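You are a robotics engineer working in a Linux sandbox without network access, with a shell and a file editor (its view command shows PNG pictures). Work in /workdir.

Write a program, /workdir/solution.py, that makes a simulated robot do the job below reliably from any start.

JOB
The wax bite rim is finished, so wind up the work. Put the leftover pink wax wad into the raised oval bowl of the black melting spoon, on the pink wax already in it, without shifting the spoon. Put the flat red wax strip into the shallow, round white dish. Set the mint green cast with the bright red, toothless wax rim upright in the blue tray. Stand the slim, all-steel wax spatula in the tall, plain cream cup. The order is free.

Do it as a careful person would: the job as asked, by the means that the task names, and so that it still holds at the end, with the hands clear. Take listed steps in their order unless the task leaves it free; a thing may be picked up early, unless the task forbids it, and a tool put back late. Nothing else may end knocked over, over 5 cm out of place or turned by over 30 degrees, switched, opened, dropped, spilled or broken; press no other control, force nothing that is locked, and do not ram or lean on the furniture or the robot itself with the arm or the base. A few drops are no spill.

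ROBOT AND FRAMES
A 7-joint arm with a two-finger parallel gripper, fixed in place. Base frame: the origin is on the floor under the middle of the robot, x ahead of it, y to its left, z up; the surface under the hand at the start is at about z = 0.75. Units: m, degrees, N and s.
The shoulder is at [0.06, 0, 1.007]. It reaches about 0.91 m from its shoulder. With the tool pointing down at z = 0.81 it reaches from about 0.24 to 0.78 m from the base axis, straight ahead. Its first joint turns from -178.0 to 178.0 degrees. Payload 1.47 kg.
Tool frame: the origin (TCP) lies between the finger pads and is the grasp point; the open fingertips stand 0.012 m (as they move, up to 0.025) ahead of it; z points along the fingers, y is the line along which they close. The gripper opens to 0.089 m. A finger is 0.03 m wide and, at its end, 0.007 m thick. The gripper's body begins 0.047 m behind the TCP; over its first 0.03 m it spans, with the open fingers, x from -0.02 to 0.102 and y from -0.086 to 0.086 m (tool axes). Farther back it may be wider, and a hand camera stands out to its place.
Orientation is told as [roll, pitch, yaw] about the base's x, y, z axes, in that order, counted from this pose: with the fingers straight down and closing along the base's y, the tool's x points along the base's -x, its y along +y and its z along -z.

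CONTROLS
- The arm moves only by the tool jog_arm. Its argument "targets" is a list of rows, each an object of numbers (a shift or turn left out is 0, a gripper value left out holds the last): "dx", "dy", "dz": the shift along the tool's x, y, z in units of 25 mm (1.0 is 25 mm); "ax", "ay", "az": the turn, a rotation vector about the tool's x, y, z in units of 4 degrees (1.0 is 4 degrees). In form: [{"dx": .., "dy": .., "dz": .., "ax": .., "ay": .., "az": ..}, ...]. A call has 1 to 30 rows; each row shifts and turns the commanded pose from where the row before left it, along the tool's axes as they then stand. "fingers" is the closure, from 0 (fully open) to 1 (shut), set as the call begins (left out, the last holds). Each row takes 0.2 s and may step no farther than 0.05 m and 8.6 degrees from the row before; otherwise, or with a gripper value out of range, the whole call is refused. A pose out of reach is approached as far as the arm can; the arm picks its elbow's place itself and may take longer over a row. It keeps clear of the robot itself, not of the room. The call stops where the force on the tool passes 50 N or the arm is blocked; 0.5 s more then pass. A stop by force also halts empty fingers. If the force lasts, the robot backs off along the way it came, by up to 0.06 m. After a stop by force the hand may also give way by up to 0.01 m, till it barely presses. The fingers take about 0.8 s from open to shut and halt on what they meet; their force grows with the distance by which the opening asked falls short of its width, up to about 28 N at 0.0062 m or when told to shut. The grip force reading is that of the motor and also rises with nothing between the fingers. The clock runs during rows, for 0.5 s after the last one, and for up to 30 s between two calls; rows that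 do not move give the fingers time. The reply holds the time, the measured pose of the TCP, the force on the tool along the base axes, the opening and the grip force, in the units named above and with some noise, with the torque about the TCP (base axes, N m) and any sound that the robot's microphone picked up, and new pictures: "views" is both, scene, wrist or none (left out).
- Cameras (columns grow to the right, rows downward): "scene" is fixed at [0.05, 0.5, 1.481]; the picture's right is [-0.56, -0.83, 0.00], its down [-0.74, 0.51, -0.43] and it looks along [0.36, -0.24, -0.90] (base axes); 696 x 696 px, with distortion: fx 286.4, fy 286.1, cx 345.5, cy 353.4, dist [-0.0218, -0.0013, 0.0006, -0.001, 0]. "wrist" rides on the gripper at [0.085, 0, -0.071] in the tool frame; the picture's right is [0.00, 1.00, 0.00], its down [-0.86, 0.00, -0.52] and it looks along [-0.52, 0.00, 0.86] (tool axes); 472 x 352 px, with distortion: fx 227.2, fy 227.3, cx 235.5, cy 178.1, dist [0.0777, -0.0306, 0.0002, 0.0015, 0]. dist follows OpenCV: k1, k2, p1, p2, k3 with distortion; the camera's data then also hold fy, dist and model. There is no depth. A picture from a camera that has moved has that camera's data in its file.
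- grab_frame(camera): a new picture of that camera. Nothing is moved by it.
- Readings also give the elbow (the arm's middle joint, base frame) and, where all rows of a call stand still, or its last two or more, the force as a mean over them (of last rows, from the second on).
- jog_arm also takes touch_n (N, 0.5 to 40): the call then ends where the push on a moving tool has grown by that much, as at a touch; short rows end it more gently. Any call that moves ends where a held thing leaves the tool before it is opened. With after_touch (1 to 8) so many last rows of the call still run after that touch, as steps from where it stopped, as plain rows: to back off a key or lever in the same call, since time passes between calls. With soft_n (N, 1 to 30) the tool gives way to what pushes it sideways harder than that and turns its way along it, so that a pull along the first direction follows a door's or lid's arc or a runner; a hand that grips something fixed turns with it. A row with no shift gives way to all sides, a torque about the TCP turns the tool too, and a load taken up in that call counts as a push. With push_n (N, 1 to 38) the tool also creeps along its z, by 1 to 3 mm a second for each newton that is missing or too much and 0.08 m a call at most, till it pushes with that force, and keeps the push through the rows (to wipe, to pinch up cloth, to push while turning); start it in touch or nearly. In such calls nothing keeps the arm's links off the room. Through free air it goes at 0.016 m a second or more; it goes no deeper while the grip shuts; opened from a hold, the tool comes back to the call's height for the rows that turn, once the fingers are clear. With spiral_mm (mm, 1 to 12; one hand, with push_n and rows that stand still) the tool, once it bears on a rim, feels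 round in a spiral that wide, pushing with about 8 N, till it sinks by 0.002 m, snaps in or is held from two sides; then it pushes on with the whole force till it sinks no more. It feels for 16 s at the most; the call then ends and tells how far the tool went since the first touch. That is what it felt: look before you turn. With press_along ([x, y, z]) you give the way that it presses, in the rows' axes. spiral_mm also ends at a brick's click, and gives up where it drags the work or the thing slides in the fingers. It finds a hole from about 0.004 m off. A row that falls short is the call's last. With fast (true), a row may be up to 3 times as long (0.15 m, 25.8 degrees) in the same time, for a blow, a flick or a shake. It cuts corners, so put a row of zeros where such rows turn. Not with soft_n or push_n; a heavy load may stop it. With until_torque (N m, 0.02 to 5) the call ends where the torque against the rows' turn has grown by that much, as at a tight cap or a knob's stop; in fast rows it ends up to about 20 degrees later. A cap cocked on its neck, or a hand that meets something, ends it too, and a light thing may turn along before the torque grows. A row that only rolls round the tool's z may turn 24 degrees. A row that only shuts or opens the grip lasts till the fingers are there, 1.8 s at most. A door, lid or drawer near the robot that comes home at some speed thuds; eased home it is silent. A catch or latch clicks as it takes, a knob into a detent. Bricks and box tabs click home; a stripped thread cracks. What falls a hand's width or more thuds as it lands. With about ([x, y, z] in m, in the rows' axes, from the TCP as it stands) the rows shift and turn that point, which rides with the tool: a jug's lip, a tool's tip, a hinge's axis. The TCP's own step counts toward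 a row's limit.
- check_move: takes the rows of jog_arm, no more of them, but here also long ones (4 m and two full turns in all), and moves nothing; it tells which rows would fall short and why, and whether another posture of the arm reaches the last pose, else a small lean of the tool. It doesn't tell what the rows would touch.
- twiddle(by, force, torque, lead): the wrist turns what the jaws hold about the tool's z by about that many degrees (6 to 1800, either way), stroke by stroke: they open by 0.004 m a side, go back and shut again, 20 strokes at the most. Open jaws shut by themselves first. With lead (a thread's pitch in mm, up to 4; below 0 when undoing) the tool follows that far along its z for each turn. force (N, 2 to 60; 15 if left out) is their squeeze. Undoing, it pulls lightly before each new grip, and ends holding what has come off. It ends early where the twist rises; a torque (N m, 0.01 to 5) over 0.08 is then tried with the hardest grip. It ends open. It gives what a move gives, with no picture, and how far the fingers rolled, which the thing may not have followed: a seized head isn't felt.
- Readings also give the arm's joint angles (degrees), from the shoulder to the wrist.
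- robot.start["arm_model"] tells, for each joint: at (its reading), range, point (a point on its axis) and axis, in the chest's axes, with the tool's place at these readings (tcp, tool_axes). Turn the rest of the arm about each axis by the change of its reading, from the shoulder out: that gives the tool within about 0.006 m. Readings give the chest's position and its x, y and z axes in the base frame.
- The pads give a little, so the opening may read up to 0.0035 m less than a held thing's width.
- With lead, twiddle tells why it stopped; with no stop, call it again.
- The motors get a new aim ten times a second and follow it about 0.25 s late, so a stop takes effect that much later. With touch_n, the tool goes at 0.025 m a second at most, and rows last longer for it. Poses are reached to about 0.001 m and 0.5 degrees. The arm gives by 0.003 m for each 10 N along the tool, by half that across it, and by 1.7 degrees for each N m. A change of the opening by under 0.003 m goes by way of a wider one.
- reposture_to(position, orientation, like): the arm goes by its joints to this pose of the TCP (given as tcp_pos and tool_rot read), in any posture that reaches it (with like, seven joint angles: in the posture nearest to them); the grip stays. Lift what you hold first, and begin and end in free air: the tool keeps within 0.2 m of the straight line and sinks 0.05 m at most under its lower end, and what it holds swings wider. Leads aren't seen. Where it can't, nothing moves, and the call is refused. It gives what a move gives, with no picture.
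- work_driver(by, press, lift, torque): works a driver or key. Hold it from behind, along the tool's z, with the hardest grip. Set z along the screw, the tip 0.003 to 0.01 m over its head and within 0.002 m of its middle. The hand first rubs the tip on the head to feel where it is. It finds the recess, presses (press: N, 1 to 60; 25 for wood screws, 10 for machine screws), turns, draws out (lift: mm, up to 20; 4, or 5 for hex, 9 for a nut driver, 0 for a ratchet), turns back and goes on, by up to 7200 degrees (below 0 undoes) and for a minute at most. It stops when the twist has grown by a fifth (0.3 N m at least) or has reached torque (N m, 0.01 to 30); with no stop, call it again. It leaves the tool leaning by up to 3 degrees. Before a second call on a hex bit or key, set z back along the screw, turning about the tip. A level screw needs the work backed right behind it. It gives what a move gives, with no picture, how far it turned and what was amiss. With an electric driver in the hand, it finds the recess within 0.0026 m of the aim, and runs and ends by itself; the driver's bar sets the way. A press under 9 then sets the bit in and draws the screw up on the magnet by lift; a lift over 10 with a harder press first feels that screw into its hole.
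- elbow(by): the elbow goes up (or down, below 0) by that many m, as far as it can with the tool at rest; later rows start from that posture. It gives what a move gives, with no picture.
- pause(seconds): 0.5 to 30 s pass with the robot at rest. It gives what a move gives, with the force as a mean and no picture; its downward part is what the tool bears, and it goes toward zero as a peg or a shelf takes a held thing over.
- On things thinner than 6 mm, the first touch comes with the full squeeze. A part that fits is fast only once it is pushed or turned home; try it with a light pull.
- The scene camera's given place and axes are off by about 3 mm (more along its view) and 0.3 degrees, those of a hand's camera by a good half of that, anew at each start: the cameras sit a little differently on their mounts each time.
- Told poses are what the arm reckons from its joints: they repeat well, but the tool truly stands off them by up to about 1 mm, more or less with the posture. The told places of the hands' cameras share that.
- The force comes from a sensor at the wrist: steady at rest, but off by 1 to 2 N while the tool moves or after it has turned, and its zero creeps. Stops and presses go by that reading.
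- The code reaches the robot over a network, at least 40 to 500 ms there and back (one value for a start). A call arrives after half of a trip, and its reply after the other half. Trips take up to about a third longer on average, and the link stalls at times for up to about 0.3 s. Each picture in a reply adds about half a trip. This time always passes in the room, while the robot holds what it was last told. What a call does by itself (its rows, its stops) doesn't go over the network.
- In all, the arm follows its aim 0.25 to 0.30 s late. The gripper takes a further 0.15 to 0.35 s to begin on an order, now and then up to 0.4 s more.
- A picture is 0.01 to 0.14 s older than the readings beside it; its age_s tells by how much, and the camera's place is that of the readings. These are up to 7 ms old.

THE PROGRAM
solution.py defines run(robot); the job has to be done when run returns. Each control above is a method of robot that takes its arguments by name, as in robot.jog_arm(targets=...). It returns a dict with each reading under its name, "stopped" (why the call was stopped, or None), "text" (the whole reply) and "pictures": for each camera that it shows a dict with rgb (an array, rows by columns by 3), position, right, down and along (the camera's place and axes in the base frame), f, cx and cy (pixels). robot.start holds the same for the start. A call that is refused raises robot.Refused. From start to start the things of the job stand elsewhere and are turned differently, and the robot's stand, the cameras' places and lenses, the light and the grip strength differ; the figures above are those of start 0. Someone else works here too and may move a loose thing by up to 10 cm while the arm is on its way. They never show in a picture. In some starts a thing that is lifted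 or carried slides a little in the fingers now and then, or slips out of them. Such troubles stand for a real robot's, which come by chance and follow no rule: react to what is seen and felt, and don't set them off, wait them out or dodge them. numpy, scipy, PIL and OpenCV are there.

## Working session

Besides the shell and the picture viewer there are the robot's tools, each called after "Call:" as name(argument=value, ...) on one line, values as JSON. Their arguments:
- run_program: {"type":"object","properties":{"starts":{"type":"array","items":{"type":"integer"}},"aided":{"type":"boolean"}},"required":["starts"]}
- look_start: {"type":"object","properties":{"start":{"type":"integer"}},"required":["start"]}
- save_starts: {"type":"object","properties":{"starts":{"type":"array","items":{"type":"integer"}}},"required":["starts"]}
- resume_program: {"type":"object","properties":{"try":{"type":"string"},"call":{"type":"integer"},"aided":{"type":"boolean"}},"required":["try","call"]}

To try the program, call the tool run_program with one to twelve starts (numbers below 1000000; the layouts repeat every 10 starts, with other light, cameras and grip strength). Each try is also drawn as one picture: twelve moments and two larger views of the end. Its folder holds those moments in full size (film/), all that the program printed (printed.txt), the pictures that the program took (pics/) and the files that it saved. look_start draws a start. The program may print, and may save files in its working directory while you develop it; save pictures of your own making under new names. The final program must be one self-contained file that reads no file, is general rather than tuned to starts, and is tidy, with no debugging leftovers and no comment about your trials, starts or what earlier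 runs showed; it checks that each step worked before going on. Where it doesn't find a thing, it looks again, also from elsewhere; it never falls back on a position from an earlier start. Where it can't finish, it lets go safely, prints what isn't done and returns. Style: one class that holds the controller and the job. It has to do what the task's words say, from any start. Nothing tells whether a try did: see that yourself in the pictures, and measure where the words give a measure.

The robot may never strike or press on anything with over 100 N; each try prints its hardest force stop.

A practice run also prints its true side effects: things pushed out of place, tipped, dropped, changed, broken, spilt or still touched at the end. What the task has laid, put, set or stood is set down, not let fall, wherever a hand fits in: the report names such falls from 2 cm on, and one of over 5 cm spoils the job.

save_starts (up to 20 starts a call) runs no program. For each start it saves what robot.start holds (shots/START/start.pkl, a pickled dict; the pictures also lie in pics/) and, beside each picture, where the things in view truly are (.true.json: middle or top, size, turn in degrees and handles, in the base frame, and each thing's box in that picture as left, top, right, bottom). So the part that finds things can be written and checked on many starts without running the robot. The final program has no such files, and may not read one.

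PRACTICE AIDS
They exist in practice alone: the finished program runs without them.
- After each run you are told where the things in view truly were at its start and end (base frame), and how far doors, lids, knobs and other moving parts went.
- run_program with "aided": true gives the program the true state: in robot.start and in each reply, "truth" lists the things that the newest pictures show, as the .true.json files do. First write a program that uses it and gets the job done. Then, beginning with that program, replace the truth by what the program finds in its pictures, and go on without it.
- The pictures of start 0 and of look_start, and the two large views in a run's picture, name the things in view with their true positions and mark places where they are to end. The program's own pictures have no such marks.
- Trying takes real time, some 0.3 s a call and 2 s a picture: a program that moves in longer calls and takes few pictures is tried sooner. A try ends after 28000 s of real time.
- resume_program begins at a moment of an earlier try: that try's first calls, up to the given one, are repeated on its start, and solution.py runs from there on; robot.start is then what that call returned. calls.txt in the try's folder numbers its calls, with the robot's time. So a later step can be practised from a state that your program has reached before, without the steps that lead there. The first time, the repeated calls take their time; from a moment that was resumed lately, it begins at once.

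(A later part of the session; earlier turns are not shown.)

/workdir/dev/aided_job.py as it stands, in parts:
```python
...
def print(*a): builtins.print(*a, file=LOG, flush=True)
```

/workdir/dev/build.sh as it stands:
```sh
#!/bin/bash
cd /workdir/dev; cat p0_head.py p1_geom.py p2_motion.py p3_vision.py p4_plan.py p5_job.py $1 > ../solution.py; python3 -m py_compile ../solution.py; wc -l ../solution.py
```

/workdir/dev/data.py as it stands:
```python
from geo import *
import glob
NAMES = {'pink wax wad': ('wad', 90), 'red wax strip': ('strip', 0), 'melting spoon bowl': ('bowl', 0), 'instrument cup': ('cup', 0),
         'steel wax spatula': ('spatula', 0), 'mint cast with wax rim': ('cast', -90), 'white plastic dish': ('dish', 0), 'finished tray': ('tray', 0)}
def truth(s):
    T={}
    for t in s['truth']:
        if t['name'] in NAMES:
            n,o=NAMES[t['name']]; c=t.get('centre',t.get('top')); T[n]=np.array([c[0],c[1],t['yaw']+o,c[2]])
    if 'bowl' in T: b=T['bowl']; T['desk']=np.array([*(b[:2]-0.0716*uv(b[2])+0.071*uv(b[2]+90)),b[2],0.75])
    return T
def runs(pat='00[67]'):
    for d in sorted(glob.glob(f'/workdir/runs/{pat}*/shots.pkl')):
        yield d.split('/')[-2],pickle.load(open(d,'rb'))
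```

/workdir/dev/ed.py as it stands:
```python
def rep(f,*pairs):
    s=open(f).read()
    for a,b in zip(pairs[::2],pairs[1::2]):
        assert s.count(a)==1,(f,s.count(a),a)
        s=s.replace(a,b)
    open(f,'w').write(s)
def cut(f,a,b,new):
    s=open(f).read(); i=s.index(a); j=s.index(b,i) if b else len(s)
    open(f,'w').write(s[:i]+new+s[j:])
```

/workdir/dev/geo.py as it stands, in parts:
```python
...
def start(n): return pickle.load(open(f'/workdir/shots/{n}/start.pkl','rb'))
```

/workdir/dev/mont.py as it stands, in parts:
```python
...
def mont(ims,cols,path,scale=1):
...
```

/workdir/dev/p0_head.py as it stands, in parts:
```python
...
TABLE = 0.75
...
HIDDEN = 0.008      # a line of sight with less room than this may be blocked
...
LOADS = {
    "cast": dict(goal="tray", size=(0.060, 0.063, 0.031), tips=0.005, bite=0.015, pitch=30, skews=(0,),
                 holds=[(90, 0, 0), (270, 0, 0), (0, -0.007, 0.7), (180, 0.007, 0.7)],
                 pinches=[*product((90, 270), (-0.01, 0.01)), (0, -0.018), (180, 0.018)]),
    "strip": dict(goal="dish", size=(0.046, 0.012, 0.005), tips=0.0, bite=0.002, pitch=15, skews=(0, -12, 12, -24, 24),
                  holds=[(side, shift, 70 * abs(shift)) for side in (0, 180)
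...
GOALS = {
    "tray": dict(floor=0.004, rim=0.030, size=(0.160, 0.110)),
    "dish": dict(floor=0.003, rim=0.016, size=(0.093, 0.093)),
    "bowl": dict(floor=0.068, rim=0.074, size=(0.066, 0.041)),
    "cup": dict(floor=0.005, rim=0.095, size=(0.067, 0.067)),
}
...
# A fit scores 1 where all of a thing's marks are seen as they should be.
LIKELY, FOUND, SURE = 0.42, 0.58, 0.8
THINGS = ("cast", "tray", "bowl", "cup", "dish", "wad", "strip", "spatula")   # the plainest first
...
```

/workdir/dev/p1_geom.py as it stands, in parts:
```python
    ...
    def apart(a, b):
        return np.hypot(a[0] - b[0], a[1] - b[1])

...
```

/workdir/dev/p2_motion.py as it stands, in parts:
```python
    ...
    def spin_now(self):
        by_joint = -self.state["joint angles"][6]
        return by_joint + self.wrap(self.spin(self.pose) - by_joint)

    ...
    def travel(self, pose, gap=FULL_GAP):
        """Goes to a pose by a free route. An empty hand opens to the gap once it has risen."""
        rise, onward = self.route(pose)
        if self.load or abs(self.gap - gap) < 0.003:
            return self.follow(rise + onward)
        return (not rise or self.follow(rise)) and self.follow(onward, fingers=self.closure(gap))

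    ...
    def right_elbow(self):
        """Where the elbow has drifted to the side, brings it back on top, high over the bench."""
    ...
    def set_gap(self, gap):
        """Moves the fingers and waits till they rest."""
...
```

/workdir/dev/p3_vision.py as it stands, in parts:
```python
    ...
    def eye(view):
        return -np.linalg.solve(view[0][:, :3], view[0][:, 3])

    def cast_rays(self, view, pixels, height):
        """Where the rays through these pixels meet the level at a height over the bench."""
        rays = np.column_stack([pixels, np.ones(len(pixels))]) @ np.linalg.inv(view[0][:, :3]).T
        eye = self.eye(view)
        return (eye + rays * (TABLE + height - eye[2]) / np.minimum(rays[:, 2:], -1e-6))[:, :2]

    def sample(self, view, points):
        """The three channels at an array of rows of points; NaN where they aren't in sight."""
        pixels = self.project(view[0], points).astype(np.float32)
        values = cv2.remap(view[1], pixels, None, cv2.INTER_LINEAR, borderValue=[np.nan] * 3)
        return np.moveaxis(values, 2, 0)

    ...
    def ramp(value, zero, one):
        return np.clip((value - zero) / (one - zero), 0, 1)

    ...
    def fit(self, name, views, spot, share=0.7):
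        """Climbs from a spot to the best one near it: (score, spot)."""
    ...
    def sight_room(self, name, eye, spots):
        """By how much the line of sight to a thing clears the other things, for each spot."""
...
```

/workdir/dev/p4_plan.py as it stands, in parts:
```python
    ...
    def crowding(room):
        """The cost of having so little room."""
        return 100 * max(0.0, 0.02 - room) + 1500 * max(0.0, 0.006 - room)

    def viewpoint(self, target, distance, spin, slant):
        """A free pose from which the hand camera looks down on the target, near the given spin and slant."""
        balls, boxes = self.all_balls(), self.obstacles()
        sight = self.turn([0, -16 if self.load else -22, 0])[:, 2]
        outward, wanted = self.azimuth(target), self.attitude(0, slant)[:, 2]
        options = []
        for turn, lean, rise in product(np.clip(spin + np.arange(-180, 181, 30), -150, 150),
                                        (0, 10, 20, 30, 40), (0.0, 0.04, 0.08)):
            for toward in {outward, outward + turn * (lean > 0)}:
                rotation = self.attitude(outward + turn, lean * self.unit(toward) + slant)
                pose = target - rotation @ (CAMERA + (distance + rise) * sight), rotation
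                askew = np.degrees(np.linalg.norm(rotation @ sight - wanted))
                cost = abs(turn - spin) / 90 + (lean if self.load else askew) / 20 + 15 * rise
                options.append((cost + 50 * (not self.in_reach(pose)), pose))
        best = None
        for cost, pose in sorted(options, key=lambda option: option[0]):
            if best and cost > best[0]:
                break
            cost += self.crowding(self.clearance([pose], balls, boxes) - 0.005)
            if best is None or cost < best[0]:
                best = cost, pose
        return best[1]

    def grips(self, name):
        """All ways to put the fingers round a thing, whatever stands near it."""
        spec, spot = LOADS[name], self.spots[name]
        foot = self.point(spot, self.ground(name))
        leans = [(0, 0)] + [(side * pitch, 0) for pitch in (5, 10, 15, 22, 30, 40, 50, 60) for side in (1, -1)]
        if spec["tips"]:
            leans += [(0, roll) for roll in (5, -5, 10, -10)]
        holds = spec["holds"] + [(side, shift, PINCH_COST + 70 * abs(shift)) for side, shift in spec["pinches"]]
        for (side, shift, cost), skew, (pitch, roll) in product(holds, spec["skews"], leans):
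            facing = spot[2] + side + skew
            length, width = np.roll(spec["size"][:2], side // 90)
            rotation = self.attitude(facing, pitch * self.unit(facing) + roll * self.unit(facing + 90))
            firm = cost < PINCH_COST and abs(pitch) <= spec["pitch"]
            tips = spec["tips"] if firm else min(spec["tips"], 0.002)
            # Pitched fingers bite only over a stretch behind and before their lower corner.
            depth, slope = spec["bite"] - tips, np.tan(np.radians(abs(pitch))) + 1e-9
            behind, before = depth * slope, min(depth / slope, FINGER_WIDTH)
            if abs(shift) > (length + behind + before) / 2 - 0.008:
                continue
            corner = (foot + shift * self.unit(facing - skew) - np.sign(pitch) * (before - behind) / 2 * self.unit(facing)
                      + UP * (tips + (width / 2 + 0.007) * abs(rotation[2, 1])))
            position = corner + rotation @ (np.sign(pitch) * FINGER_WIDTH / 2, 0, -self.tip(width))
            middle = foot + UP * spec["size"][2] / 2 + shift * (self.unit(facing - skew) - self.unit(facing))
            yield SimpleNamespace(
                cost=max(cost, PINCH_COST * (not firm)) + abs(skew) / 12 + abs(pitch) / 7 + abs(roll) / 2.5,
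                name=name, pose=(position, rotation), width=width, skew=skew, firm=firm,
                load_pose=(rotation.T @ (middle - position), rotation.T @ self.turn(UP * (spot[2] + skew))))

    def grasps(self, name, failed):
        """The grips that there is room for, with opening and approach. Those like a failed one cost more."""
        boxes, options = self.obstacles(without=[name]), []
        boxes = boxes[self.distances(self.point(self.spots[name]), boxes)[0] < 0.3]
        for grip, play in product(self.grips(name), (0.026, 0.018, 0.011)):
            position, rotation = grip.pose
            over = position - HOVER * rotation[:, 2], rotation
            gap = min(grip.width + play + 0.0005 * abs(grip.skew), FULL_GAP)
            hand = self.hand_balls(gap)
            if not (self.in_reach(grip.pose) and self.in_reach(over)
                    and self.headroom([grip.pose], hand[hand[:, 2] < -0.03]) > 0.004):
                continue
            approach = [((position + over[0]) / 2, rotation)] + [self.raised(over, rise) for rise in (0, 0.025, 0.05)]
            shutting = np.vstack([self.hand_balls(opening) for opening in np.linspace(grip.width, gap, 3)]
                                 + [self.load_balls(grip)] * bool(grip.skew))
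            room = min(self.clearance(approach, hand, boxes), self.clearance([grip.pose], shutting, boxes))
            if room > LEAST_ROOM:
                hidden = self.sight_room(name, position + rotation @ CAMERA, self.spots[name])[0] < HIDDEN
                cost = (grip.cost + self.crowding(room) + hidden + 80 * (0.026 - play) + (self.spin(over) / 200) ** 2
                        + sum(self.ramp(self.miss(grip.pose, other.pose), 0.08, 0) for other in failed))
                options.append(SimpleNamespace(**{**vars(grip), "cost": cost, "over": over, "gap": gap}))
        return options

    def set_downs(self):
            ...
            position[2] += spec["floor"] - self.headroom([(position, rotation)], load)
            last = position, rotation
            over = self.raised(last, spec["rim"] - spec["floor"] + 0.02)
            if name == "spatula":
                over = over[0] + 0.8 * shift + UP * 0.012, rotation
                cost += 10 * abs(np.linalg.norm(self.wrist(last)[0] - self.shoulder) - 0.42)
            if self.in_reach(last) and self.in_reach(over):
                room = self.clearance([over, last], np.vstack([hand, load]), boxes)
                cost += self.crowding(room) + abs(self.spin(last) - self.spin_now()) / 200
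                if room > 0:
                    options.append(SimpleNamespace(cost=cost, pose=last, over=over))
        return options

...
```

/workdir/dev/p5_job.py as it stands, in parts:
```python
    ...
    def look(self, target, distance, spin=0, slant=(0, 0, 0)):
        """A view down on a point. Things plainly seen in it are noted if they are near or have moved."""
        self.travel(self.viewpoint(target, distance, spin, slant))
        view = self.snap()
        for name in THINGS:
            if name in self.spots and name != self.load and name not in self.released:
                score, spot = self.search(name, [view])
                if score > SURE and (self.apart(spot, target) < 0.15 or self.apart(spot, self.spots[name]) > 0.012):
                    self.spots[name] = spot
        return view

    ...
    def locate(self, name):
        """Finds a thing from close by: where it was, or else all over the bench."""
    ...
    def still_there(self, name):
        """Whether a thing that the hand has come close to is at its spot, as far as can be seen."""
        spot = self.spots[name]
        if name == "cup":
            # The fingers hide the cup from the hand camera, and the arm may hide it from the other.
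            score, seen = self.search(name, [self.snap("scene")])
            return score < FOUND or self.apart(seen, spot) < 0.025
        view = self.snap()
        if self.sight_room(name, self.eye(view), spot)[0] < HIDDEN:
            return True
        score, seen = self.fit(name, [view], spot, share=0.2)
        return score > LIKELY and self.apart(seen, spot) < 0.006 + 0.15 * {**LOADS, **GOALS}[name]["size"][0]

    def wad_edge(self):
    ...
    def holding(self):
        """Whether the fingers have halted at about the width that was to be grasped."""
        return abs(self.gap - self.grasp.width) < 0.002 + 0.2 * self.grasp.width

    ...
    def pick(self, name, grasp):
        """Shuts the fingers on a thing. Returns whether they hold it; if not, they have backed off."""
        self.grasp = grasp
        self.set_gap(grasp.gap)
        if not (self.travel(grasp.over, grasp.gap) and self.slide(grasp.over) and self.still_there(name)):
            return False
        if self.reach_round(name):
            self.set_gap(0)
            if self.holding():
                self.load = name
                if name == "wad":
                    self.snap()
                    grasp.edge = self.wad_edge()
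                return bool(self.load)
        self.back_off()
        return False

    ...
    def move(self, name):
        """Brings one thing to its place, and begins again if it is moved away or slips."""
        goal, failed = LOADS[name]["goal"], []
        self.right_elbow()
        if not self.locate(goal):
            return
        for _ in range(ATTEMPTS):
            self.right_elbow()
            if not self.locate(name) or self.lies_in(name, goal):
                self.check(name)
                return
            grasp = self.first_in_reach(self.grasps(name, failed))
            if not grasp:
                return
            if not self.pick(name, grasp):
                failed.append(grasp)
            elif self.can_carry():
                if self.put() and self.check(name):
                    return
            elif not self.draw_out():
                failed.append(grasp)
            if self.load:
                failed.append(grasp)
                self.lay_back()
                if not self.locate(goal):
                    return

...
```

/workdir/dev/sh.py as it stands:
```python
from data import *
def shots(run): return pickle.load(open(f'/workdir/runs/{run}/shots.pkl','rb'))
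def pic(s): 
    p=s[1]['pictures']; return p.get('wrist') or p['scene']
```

Call:
run_program(starts=[34], aided=true)

```text
start 34: the program ran to its end; ended at 820 s after 573 calls; force stops 0; side effects: none; picture: runs/015_start34/film.png
truly, at the start (base frame, m): pink wax wad middle [0.346, 0.427, 0.76], turned -71.0 degrees; melting spoon bowl top [0.458, 0.282, 0.815], turned -45.0 degrees; red wax strip middle [0.44, 0.188, 0.752], turned -112.0 degrees; white plastic dish middle [0.275, 0.714, 0.758], turned 142.0 degrees; mint cast with wax rim middle [0.411, 0.547, 0.766], turned 73.0 degrees; finished tray top [0.124, 0.639, 0.754], turned 29.0 degrees; steel wax spatula middle [0.605, 0.301, 0.754], turned -57.0 degrees; instrument cup middle [0.498, 0.136, 0.798], turned 4.0 degrees; wax melting spoon middle [0.422, 0.313, 0.787], turned -45.0 degrees
truly, at the end (base frame, m): pink wax wad middle [0.346, 0.427, 0.76], turned -71.0 degrees; melting spoon bowl top [0.458, 0.282, 0.815], turned -45.0 degrees; red wax strip middle [0.4, 0.191, 0.752], turned -84.0 degrees; white plastic dish middle [0.275, 0.714, 0.758], turned 142.0 degrees; mint cast with wax rim middle [0.411, 0.547, 0.766], turned 73.0 degrees; finished tray top [0.124, 0.639, 0.754], turned 29.0 degrees; steel wax spatula middle [0.605, 0.301, 0.754], turned -57.0 degrees; instrument cup middle [0.498, 0.136, 0.798], turned 4.0 degrees; wax melting spoon middle [0.422, 0.313, 0.787], turned -45.0 degrees; oilcloth mat middle [0.568, 0.47, 0.75], turned -45.0 degrees; wick holder middle [0.625, 0.457, 0.777], turned -45.0 degrees; steel spirit lamp middle [0.625, 0.457, 0.767], turned -45.0 degrees; alcohol torch bottle middle [0.76, 0.231, 0.807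], turned -45.0 degrees; torch head middle [0.761, 0.23, 0.828], turned -45.0 degrees; teal lighter middle [0.747, 0.4, 0.757], turned 76.0 degrees; blue ballpoint pen middle [0.765, 0.399, 0.755], turned -104.0 degrees
truly, parts that move: tooth case lid turns from 0 (shut) to 150 (open) degrees: -0 at the start, -0 to -0 on the way, -0 at the end

5 B off -1.1 touch 0.8 h 0.9 0.9 0.9 F -0.2 gap 0.0124  
5 C off -0.5 touch 0.6 h 0.7 0.7 0.7 F 0.2 gap 0.0124  
10 A off 2.0 touch 0.8 h 0.7 0.7 0.9 F 0.5 gap 0.0124  
10 B off -0.5 touch 0.6 h 0.6 0.6 0.7 F 0.2 gap 0.0124  
10 C off 0.3 touch 0.6 h 0.6 0.8 0.8 F -0.1 gap 0.0124  
15 A off -2.8 touch 0.6 h 0.1 0.1 0.8 F 2.2 gap 0.0124  
15 B off 1.5 touch 0.5 h 0.5 0.5 0.6 F 0.0 gap 0.0124  
15 C off 0.2 touch 0.4 h 0.9 0.9 0.9 F -0.4 gap 0.0124  
0 A off -1.0 touch 0.6 h 0.8 0.8 0.9 F 0.1 gap 0.0124  
0 B off 1.7 touch 0.6 h 0.7 0.7 1.1 F 0.5 gap 0.0124  
0 C off -1.2 touch 0.6 h 0.7 0.9 0.9 F 0.2 gap 0.0124  
5 A off -0.3 touch 0.6 h 0.7 0.7 2.2 F 4.6 gap 0.0128  
5 B off -2.2 touch 0.5 h 0.3 0.3 2.6 F 4.4 gap 0.0128  
5 C off -0.6 touch 0.6 h 0.5 0.8 0.8 F 0.0 gap 0.0124  
10 A off -1.8 touch 0.5 h -0.1 -0.1 1.0 F -0.1 gap 0.0124  
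10 B off -1.4 touch 0.6 h 1.1 1.1 1.1 F 0.0 gap 0.0124  
10 C off 1.5 touch 0.6 h 0.0 0.8 0.8 F 0.3 gap 0.0124  
15 A off -1.3 touch 0.4 h -0.1 -0.1 1.2 F -0.2 gap 0.0124  
15 B off -0.1 touch 0.5 h 1.1 1.1 1.3 F 0.1 gap 0.0124  
15 C off 2.9 touch 0.5 h 0.0 0.7 0.6 F 0.0 gap 0.0124  
0 A off 2.8 touch 0.8 h 0.9 0.9 1.0 F 0.4 gap 0.0124  
0 B off 1.3 touch 0.7 h 0.8 0.8 0.9 F 0.6 gap 0.0124  
0 C off 0.2 touch 1.0 h 1.1 1.2 1.2 F 0.3 gap 0.0128  
5 A off -1.3 touch 0.7 h 0.8 0.8 0.8 F 0.2 gap 0.0124  
5 B off -2.0 touch 0.8 h 0.6 0.6 0.7 F 0.6 gap 0.0124  
5 C off 2.8 touch 0.8 h 0.8 0.9 0.9 F 0.1 gap 0.0124  
10 A off 0.1 touch 0.5 h 0.4 0.4 0.6 F 0.8 gap 0.0124  
10 B off -2.3 touch 0.5 h 0.9 0.9 0.9 F 0.0 gap 0.0128  
10 C off 0.7 touch 0.5 h -0.1 1.0 1.0 F -0.3 gap 0.0124  
15 A off 1.7 touch 0.3 h -0.2 -0.2 1.1 F 0.9 gap 0.0124  
15 B off 0.7 touch 0.6 h 0.9 0.9 0.9 F 0.0 gap 0.0124  
15 C off 2.5 touch 0.3 h -0.2 1.1 0.8 F 2.2 gap 0.0124  
0 A off -2.8 touch 0.6 h 0.7 0.7 0.8 F 0.5 gap 0.0124  
0 B off 0.2 touch 0.7 h 0.8 0.8 0.8 F 0.3 gap 0.0124  
0 C off -0.2 touch 0.8 h 0.9 0.9 0.9 F 0.0 gap 0.0124  
5 A off -2.6 touch 0.5 h 0.3 0.3 4.2 F 2.1 gap 0.0000 STOP FAIL
5 B off 0.8 touch 0.4 h 0.9 0.9 4.2 F 8.7 gap 0.0000  FAIL
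5 C off 2.1 touch 0.3 h -0.4 0.6 0.6 F 0.0 gap 0.0124  
10 A off 0.6 touch 0.2 h -0.3 -0.3 0.4 F 1.7 gap 0.0124  
10 B off -1.4 touch 0.2 h 1.0 1.0 1.0 F 0.2 gap 0.0124  
10 C off 2.0 touch 0.2 h -0.4 0.4 0.4 F -0.1 gap 0.0124  
15 A off 0.1 touch 0.0 h -0.5 -0.5 0.0 F 0.0 gap 0.0124  
15 B off 0.1 touch -0.1 h 0.5 0.5 0.6 F 0.5 gap 0.0124  
15 C off 1.5 touch 0.0 h -0.5 0.1 0.1 F 0.3 gap 0.0124
```

```bash
cd /workdir/dev; ./build.sh; python - <<'P'
from sh import *
for i,s in enumerate(shots('013_start34')[:36]): print(i,s[0][-40:],s[1]['time'],s[1]['joint angles'],s[1]['tcp_pos'],s[1]['elbow'])
st=pickle.load(open('/workdir/shots/0/start.pkl','rb')); print(st['arm_model']['range'])
import glob
for r in sorted(glob.glob('/workdir/runs/0*/shots.pkl')):
    if int(r[14:17])<9: continue
    J=np.array([s[1]['joint angles'] for s in pickle.load(open(r,'rb'))]); print(r[14:25],J[:,2].min(),J[:,2].max(),J[:,6].min(),J[:,6].max())
P
```

```text
1285 ../solution.py
0 survey 0.8 [82.0, -47.2, -46.4, 120.2, -32.3, 95.4, -136.8] [0.3999, 0.0569, 1.0839] [0.0711, -0.1943, 1.2329]
1 survey 9.1 [51.9, -17.9, -31.6, 125.9, -16.1, 40.1, 11.6] [0.5485, 0.1509, 1.0763] [0.0519, -0.0539, 1.2999]
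2 survey 11.7 [60.2, -26.6, -21.3, 134.1, -16.1, 41.5, 11.9] [0.4354, 0.2713, 1.076] [0.0331, -0.085, 1.2909]
3 survey 14.3 [71.0, -24.5, -13.0, 133.8, -9.5, 40.2, 7.3] [0.3191, 0.3893, 1.0764] [0.0472, -0.0751, 1.295]
4 survey 17.3 [82.9, -14.9, -7.9, 125.9, -3.4, 39.2, 2.1] [0.1978, 0.4931, 1.0758] [0.0641, -0.026, 1.304]
5 survey 19.8 [88.1, -14.9, -0.4, 126.3, -0.6, 38.6, 0.7] [0.0815, 0.5116, 1.0753] [0.0601, -0.0239, 1.3039]
6 locate cast 29.5 [71.3, 12.5, -13.8, 126.2, 22.0, 13.7, -18.7] [0.3789, 0.4851, 0.8949] [0.1079, 0.1029, 1.2821]
7 pick cast/still_there cast 39.3 [72.0, 42.6, -17.7, 80.5, 8.1, 57.2, -20.1] [0.4055, 0.5463, 0.8336] [0.1482, 0.2191, 1.189]
8 k cast/reach_round cast/still_there cast 44.5 [70.5, 47.3, -16.2, 81.7, 9.0, 50.8, -20.2] [0.4106, 0.5456, 0.7797] [0.1571, 0.2301, 1.1689]
9 locate tray 70.0 [83.3, 8.5, -0.7, 124.6, 16.7, 20.7, -16.0] [0.129, 0.5718, 0.9244] [0.0719, 0.0941, 1.289]
10 locate cast 74.8 [58.5, 16.3, -30.9, 123.4, 6.1, 14.7, -0.5] [0.5892, 0.2689, 0.8969] [0.1489, 0.0928, 1.276]
11 pick cast/still_there cast 83.0 [43.7, 56.9, -28.0, 56.9, 15.1, 75.4, 25.9] [0.6574, 0.2993, 0.8355] [0.2731, 0.1689, 1.1279]
12 k cast/reach_round cast/still_there cast 88.1 [43.7, 59.0, -26.9, 62.3, 15.6, 67.9, 25.2] [0.6569, 0.2902, 0.7821] [0.275, 0.1731, 1.1179]
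13 put/still_there tray 100.1 [90.8, 39.9, -4.4, 84.1, -8.5, 53.8, -11.3] [0.1212, 0.6402, 0.8315] [0.061, 0.228, 1.1979]
14 check cast 112.1 [77.5, 15.3, 3.7, 111.4, 11.4, 35.2, -30.5] [0.1354, 0.5942, 0.9241] [0.0841, 0.125, 1.2761]
15 locate strip 116.6 [43.3, -19.0, -22.7, 149.7, 0.4, 34.8, -5.5] [0.4245, 0.1595, 0.9081] [0.038, -0.049, 1.3]
16 pick strip/still_there strip 129.3 [49.5, 7.0, -21.6, 134.0, 4.2, 39.6, -47.0] [0.4473, 0.2054, 0.8299] [0.129, 0.0511, 1.2918]
17 trip/reach_round strip/still_there strip 136.3 [51.3, 15.2, -22.5, 135.5, 11.2, 30.6, -52.6] [0.4478, 0.2054, 0.776] [0.1531, 0.0841, 1.277]
18 locate dish 175.2 [54.1, 28.0, 19.9, 102.4, -13.3, 22.6, 7.1] [0.2621, 0.647, 0.911] [0.152, 0.157, 1.2433]
19 locate strip 179.1 [38.2, -19.4, 5.2, 155.8, -22.5, 23.8, 24.8] [0.3629, 0.2634, 0.9012] [0.019, -0.026, 1.301]
20 pick strip/still_there strip 194.7 [136.7, -53.6, -91.8, 129.5, -61.1, 66.9, -151.7] [0.4075, 0.261, 0.8307] [0.268, -0.1239, 1.179]
21 trip/reach_round strip/still_there strip 202.0 [140.9, -56.1, -101.0, 130.7, -68.6, 60.8, -148.5] [0.4072, 0.2607, 0.7746] [0.2848, -0.1169, 1.162]
22 locate strip 230.8 [33.1, -41.3, 15.7, 170.3, -3.6, 29.4, 12.7] [0.3027, 0.2108, 0.9013] [-0.0779, -0.073, 1.2611]
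23 pick strip/still_there strip 240.5 [35.6, -8.0, 0.4, 152.5, 2.8, 30.5, -17.3] [0.358, 0.2202, 0.8315] [0.0691, 0.0069, 1.3041]
24 trip/reach_round strip/still_there strip 247.8 [35.6, 3.0, 1.0, 152.9, 2.5, 19.4, -16.8] [0.3604, 0.2242, 0.7763] [0.115, 0.04, 1.2971]
25 locate strip 257.5 [33.1, -40.7, 15.8, 170.2, -4.1, 29.0, 13.2] [0.3033, 0.2118, 0.8999] [-0.0761, -0.071, 1.2619]
26 pick strip/still_there strip 271.9 [113.1, -18.4, -77.0, 146.5, -28.2, 41.1, -172.4] [0.3557, 0.2274, 0.8298] [0.1391, -0.055, 1.2891]
27 trip/reach_round strip/still_there strip 279.1 [136.2, -26.6, -103.5, 146.1, -47.0, 36.8, -159.3] [0.3553, 0.2275, 0.7747] [0.1981, -0.062, 1.2631]
28 locate dish 303.5 [175.3, -64.0, -91.5, 114.1, -78.0, 60.3, -4.6] [0.2884, 0.5323, 0.8882] [0.3271, 0.0311, 1.1341]
29 locate dish 305.6 [175.3, -64.0, -91.5, 114.1, -78.0, 60.3, -4.6] [0.2885, 0.5323, 0.8882] [0.3271, 0.0311, 1.1341]
30 locate dish 309.6 [173.2, -81.3, -99.1, 119.9, -129.3, 34.6, 64.9] [0.2626, 0.5887, 0.8669] [0.355, 0.017, 1.0431]
31 locate strip 317.9 [41.2, -40.2, 6.5, 170.0, -15.5, 30.3, 21.2] [0.299, 0.2146, 0.9012] [-0.056, -0.0939, 1.264]
32 pick strip/still_there strip 327.6 [49.1, -8.3, -12.5, 152.7, -1.2, 30.5, -13.4] [0.3539, 0.2239, 0.8311] [0.0741, -0.0011, 1.3042]
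33 trip/reach_round strip/still_there strip 334.9 [49.6, 3.1, -11.9, 152.7, 5.7, 19.6, -18.8] [0.3575, 0.228, 0.7762] [0.1119, 0.044, 1.2968]
34 put/still_there dish 346.1 [68.6, 61.6, 8.3, 50.6, -5.3, 58.7, -29.0] [0.2749, 0.7123, 0.8137] [0.156, 0.2659, 1.1009]
35 check strip 359.6 [57.3, 38.7, 15.4, 79.0, 2.7, 46.8, -37.1] [0.2866, 0.6677, 0.9097] [0.1688, 0.1951, 1.204]
[[-175.0, 175.0], [-116.0, 118.0], [-175.0, 175.0], [-3.0, 181.0], [-175.0, 175.0], [-95.0, 178.0], [-175.0, 175.0]]
009_start20 -23.9 60.5 -136.0 163.0
009_start21 -92.0 51.9 -175.6 131.5
009_start22 -111.6 67.3 -147.7 58.5
009_start23 -17.4 57.9 -166.3 26.5
009_start24 -44.4 34.6 -142.0 147.2
009_start25 -44.6 22.7 -147.9 148.0
009_start26 -56.8 39.9 -152.2 149.3
009_start27 -89.9 104.4 -158.3 140.0
009_start28 -92.6 4.2 -139.0 131.9
009_start29 -109.3 22.7 -148.1 121.6
010_start21 -25.4 50.1 -174.0 90.9
010_start25 -39.6 8.5 -147.6 141.8
010_start26 -36.8 42.6 -151.5 5.3
010_start27 -64.1 15.2 -155.6 147.3
011_start30 -57.0 40.7 -149.1 65.2
011_start32 2.2 74.9 -147.4 16.3
011_start33 -11.3 109.5 -96.8 155.2
011_start34 -106.6 28.5 -139.5 145.2
011_start38 -106.0 141.1 -162.5 114.9
011_start39 -48.5 48.5 -173.7 142.3
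013_start30 -60.2 63.0 -154.5 156.4
013_start32 -9.8 101.6 -143.7 138.5
013_start33 -117.6 66.1 -175.9 146.1
013_start34 -103.5 39.6 -172.4 144.9
013_start38 -106.8 83.9 -160.7 106.2
013_start39 -73.9 47.5 -173.8 142.0
```

```bash
cd /workdir/dev; python - <<'P'
from ed import *
rep('p4_plan.py',"""for pitch in (5, 10, 15, 22, 30, 40, 50, 60) for side in (1, -1)]
        if spec["tips"]:
            leans += [(0, roll) for roll in (5, -5, 10, -10)]""","""for pitch in (10, 15, 22, 30, 40, 50, 60) for side in (1, -1)]
        if spec["tips"]:
            leans += [(5, 0), (-5, 0), *product([0], (5, -5, 10, -10))]""",
"""80 * (0.026 - play) + (self.spin(over) / 200) ** 2
""","""80 * (0.026 - play) + self.strain(over)
""",
"""cost += self.crowding(room) + abs(self.spin(last) - self.spin_now()) / 200""","""cost += self.crowding(room) + self.strain(last) + abs(self.spin(last) - self.spin_now()) / 200""",
'''    def viewpoint(self''','''    def strain(self, pose):
        """The cost of the tool's swivel; near its ends the elbow swings out to help."""
        spin = abs(self.spin(pose))
        return (spin / 200) ** 2 + 1.5 * self.ramp(spin, 135, 185)

    def viewpoint(self''')
rep('p5_job.py',"""            self.set_gap(0)
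            if self.holding():""","""            # Fingers that shut in one go may climb over a thin thing.
            self.set_gap(grasp.width - 0.001)
            self.set_gap(0)
            if self.holding():""",
"""        self.travel(self.viewpoint(target, distance, spin, slant))
""","""        if not self.load:
            self.right_elbow()
        self.travel(self.viewpoint(target, distance, spin, slant))
""",
"""        self.right_elbow()
        if not self.locate(goal):""","""        if not self.locate(goal):""",
"""            self.right_elbow()
            if not self.locate(name)""","""            if not self.locate(name)""",
"""            self.right_elbow()
            if all(""","""            if all(""")
P
grep -n -B3 "still_there.*False" ../runs/013*/log.txt | grep -E "fit|search" | cut -c1-120; cat mont.py; sed -n 1,60p ds.py
```

```text
../runs/013_start32/log.txt-34-     fit cast (0.914 [0.3999, 0.5997, 271.0]) #7
../runs/013_start32/log.txt-36-       fit cast (0.354 [0.3989, 0.5972, 269.5]) #8
../runs/013_start32/log.txt-203-     fit spatula (0.338 [0.4412, 0.467, 130.3797]) #43
../runs/013_start34/log.txt-170-     fit wad (0.000 [0.3466, 0.4268, 13.5]) #37
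../runs/013_start34/log.txt-197-     fit wad (0.546 [0.4755, 0.2822, 163.7468]) #45
../runs/013_start34/log.txt-199-       fit wad (0.392 [0.4752, 0.2802, 160.7468]) #46
../runs/013_start34/log.txt-208-     fit wad (0.690 [0.4884, 0.2802, 172.7468]) #48
../runs/013_start34/log.txt-216-     fit wad (0.674 [0.4826, 0.2843, 163.7468]) #50
../runs/013_start34/log.txt-218-       fit wad (0.610 [0.4917, 0.2848, 162.2468]) #51
../runs/013_start38/log.txt-40-     fit cast (0.942 [0.6056, -0.1999, 47.3347]) #11
../runs/013_start38/log.txt-42-       fit cast (0.390 [0.6063, -0.1999, 47.3347]) #12
../runs/013_start39/log.txt-68-       fit strip (0.000 [0.3652, 0.4603, 160.5]) #15
import numpy as np, cv2
def mont(ims,cols,path,scale=1):
    ims=[cv2.resize(i,None,fx=scale,fy=scale,interpolation=cv2.INTER_CUBIC if scale>1 else cv2.INTER_AREA) if scale!=1 else i for i in ims]
    h=max(i.shape[0] for i in ims); w=max(i.shape[1] for i in ims); rows=-(-len(ims)//cols)
    out=np.zeros((h*rows,w*cols,3),np.uint8)
    for k,i in enumerate(ims):
        if i.ndim==2: i=np.dstack([i]*3)
        out[k//cols*h:k//cols*h+i.shape[0],k%cols*w:k%cols*w+i.shape[1]]=i
    cv2.imwrite(path,out[:,:,::-1])
"""all logged wrist shots, in one form"""
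from ev import *
from types import SimpleNamespace as NS
np.set_printoptions(suppress=True,precision=3,linewidth=200)
warnings.filterwarnings('ignore')
def frames(pat):
    for run,S in runs(pat):
        w=WB(Rb); T={}
        sv=[x[1] for x in S if x[0].startswith('survey') and 'wrist' in x[1]['pictures']][:5]
        for s in sv[::-1]: T.update(truth(s))
        def view(s): w.state=s; return w.make_view('wrist',w.blind_parts())
        V=w.balance('wrist',[view(s) for s in sv]); desk=T['desk']
        def setup():
            T['desk']=desk; w.spots={k:v[:3] for k,v in T.items()}
            w.released={n for n in ('wad','spatula') if T[n][3]>.81}
        setup()
        yield run,-1,'SURVEY',w,V,T,sv
        for i,x in enumerate(S):
            s=x[1]; T.update(truth(s))
            if 'wrist' not in s['pictures'] or i<6: continue
            setup(); w.state=s; p,r=w.pose
            if len(x)>2: w.load=x[3]; w.grasp=NS(load_pose=x[4])
            else:
                k=x[0].split(); w.load=None
                if k[0] in('goal','over','down','lifted') and s['finger_gap']>.002:
                    w.load=OF.get(k[1],k[1]); w.grasp=NS(load_pose=(r.T@(T[w.load][[0,1,3]]-p),np.diag([1.,-1,-1])))
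            yield run,i,x[0],w,[view(s)],T,[s]
```

```bash
cd /workdir/dev; python - <<'P'
from sh import *
from mont import *
L=[('013_start32',7),('013_start32',8),('013_start38',12),('013_start32',43),('013_start34',45),('013_start34',51)]
mont([pic(shots(r)[i])['rgb'] for r,i in L],3,'/tmp/m.png')
P
sed -n 196,212p ../runs/013_start32/log.txt
```

```text
 way 0 of 119 cost 1.6 spin 118 lean 0 gap 0.032 w 0.006 firm x -0.040
 way 0 of 343 cost 0.1 spin -63 lean 0 gap 0.032 w 0.006 firm x -0.040
 way 0 of 265 cost 0.0 spin -30 lean 0 gap 0.032 w 0.006 firm x -0.040
 way 0 of 104 cost 3.5 spin -27 lean 15 gap 0.032 w 0.006 firm x -0.028
 way 0 of 3 cost 2.3 spin 79 lean 15 gap 0.032 w 0.006 firm x -0.028
 !! STAGE spatula d 0.008 -0.003 cost 3.5 [ 0.098 -0.082] [ 0.403  0.325 14.406]
 pick spatula ... t 429.3
     fit spatula (0.338 [0.4412, 0.467, 130.3797]) #43
   still_there spatula -> False z 0.8312 gap 0.0314
 pick spatula -> False z 0.8312 gap 0.0314
 locate spatula ... t 446.4
     search spatula (0.979 [0.4566, 0.452, 131.8797]) #44
 locate spatula -> True z 0.9091 gap 0.0888
 way 0 of 156 cost 0.0 spin 2 lean 0 gap 0.032 w 0.006 firm x -0.040
 way 0 of 137 cost 2.1 spin -54 lean 5 gap 0.032 w 0.006 firm x -0.036
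 way 0 of 81 cost 2.8 spin -5 lean 10 gap 0.032 w 0.006 firm x -0.048
 way 0 of 98 cost 1.1 spin 87 lean 0 gap 0.032 w 0.006 firm x -0.040
```

View /tmp/m.png

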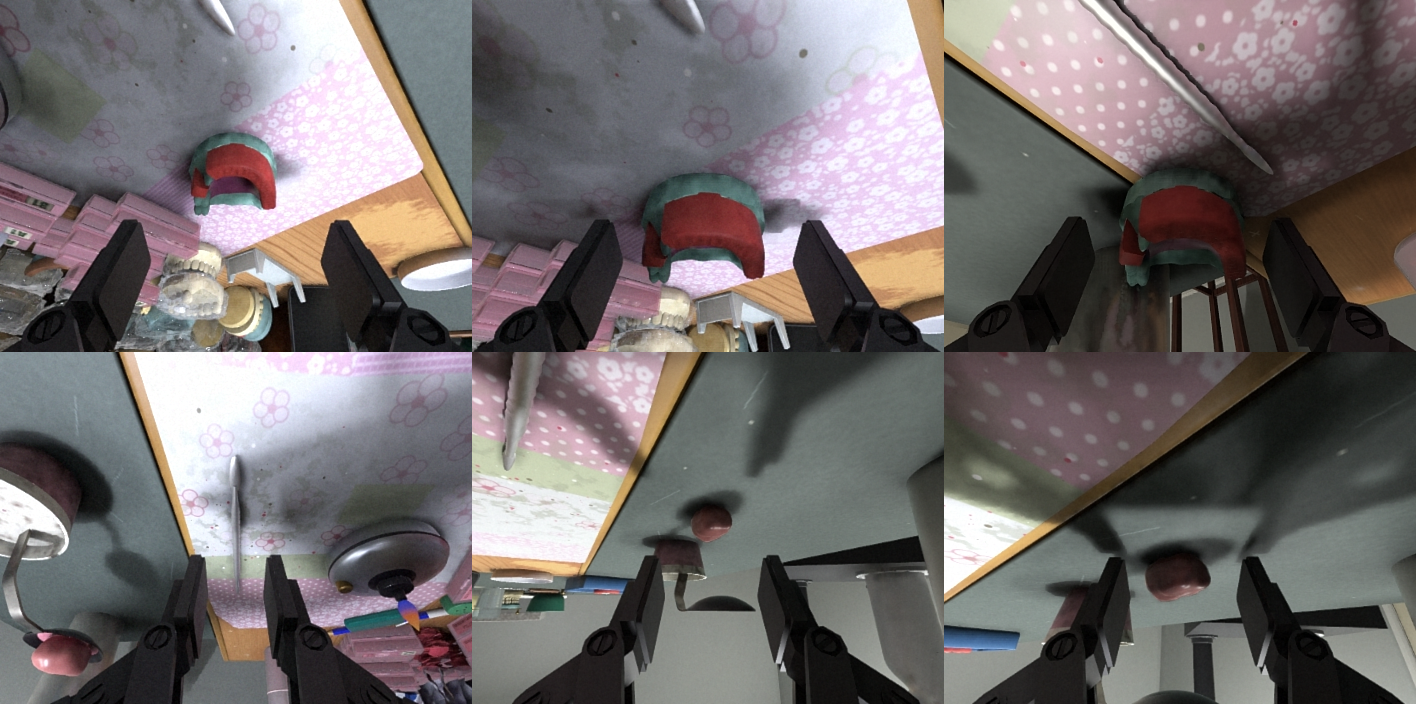

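```bash
cd /workdir/dev; python - <<'P'
from ed import *
rep('p5_job.py',"""        if self.sight_room(name, self.eye(view), spot)[0] < HIDDEN:
            return True
        score, seen = self.fit(name, [view], spot, share=0.2)
        return score > LIKELY and self.apart(seen, spot) < 0.006 + 0.15 * {**LOADS, **GOALS}[name]["size"][0]
""","""        eye = self.eye(view)
        too_flat = eye[2] - TABLE < 0.55 * self.apart(eye, spot)
        if too_flat or self.sight_room(name, eye, spot)[0] < HIDDEN:
            return True
        score, seen = self.fit(name, [view], spot, share=0.2)
        least, spec = (FAINT, LOADS[name]) if name in LOADS else (LIKELY, GOALS[name])
        return score > least and self.apart(seen, spot) < 0.006 + 0.15 * spec["size"][0]
""")
rep('p0_head.py',"LIKELY, FOUND, SURE = 0.42, 0.58, 0.8","FAINT, LIKELY, FOUND, SURE = 0.25, 0.42, 0.58, 0.8")
P
./build.sh tail.py; sed -n 28,50p ../runs/013_start30/log.txt | cut -c1-150 >/dev/null; grep -n -B12 -A12 "moved 260.2" ../runs/013_start30/log.txt | cut -c1-150
```

```text
1351 ../solution.py
101-     >> moved 236.8 instrument cup [0.361 0.089 0.798] [0.415 0.099 0.798] tcp [0.3287, 0.1488, 0.902]
102-   >> moved 237.7 instrument cup [0.415 0.099 0.798] [0.433 0.102 0.798] tcp [0.329, 0.1493, 0.9022]
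103-     search strip (0.968 [0.3854, 0.1484, -148.3826]) #24
104- locate strip -> True z 0.9022 gap 0.089
105- way 0 of 166 cost 6.9 spin 164 lean 5 gap 0.050 w 0.012 firm x -0.015
106- pick strip ... t 237.7
107-     fit strip (0.961 [0.3805, 0.1477, -149.8826]) #25
108-   still_there strip -> True z 0.831 gap 0.0499
109-     feel  -> True z 0.7744 gap 0.0499
110-       fit strip (0.936 [0.3792, 0.1469, -151.3826]) #26
111-     still_there strip -> True z 0.7764 gap 0.0499
112-   reach_round strip -> True z 0.7764 gap 0.0499
113:   >> moved 260.2 red wax strip [0.384 0.147 0.752] [0.387 0.138 0.752] tcp [0.372, 0.1399, 0.78]
114-   >> moved 263.9 red wax strip [0.387 0.138 0.752] [0.388 0.134 0.752] tcp [0.3719, 0.1396, 0.7804]
115- pick strip -> False z 0.8275 gap 0.0499
116- locate strip ... t 266.5
117-     search strip (0.961 [0.3891, 0.1349, -179.8826]) #27
118-     search strip (0.794 [0.3896, 0.1344, -176.8826]) #28
119- locate strip -> True z 0.8958 gap 0.089
120- way 0 of 19 cost 5.3 spin 160 lean 5 gap 0.038 w 0.012 firm x -0.015
121- pick strip ... t 277.9
122-     fit strip (0.961 [0.3846, 0.1349, -178.3826]) #29
123-   still_there strip -> True z 0.8309 gap 0.0378
124-     feel  -> True z 0.7761 gap 0.0378
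125-       fit strip (0.914 [0.3826, 0.1345, -179.8826]) #30
```

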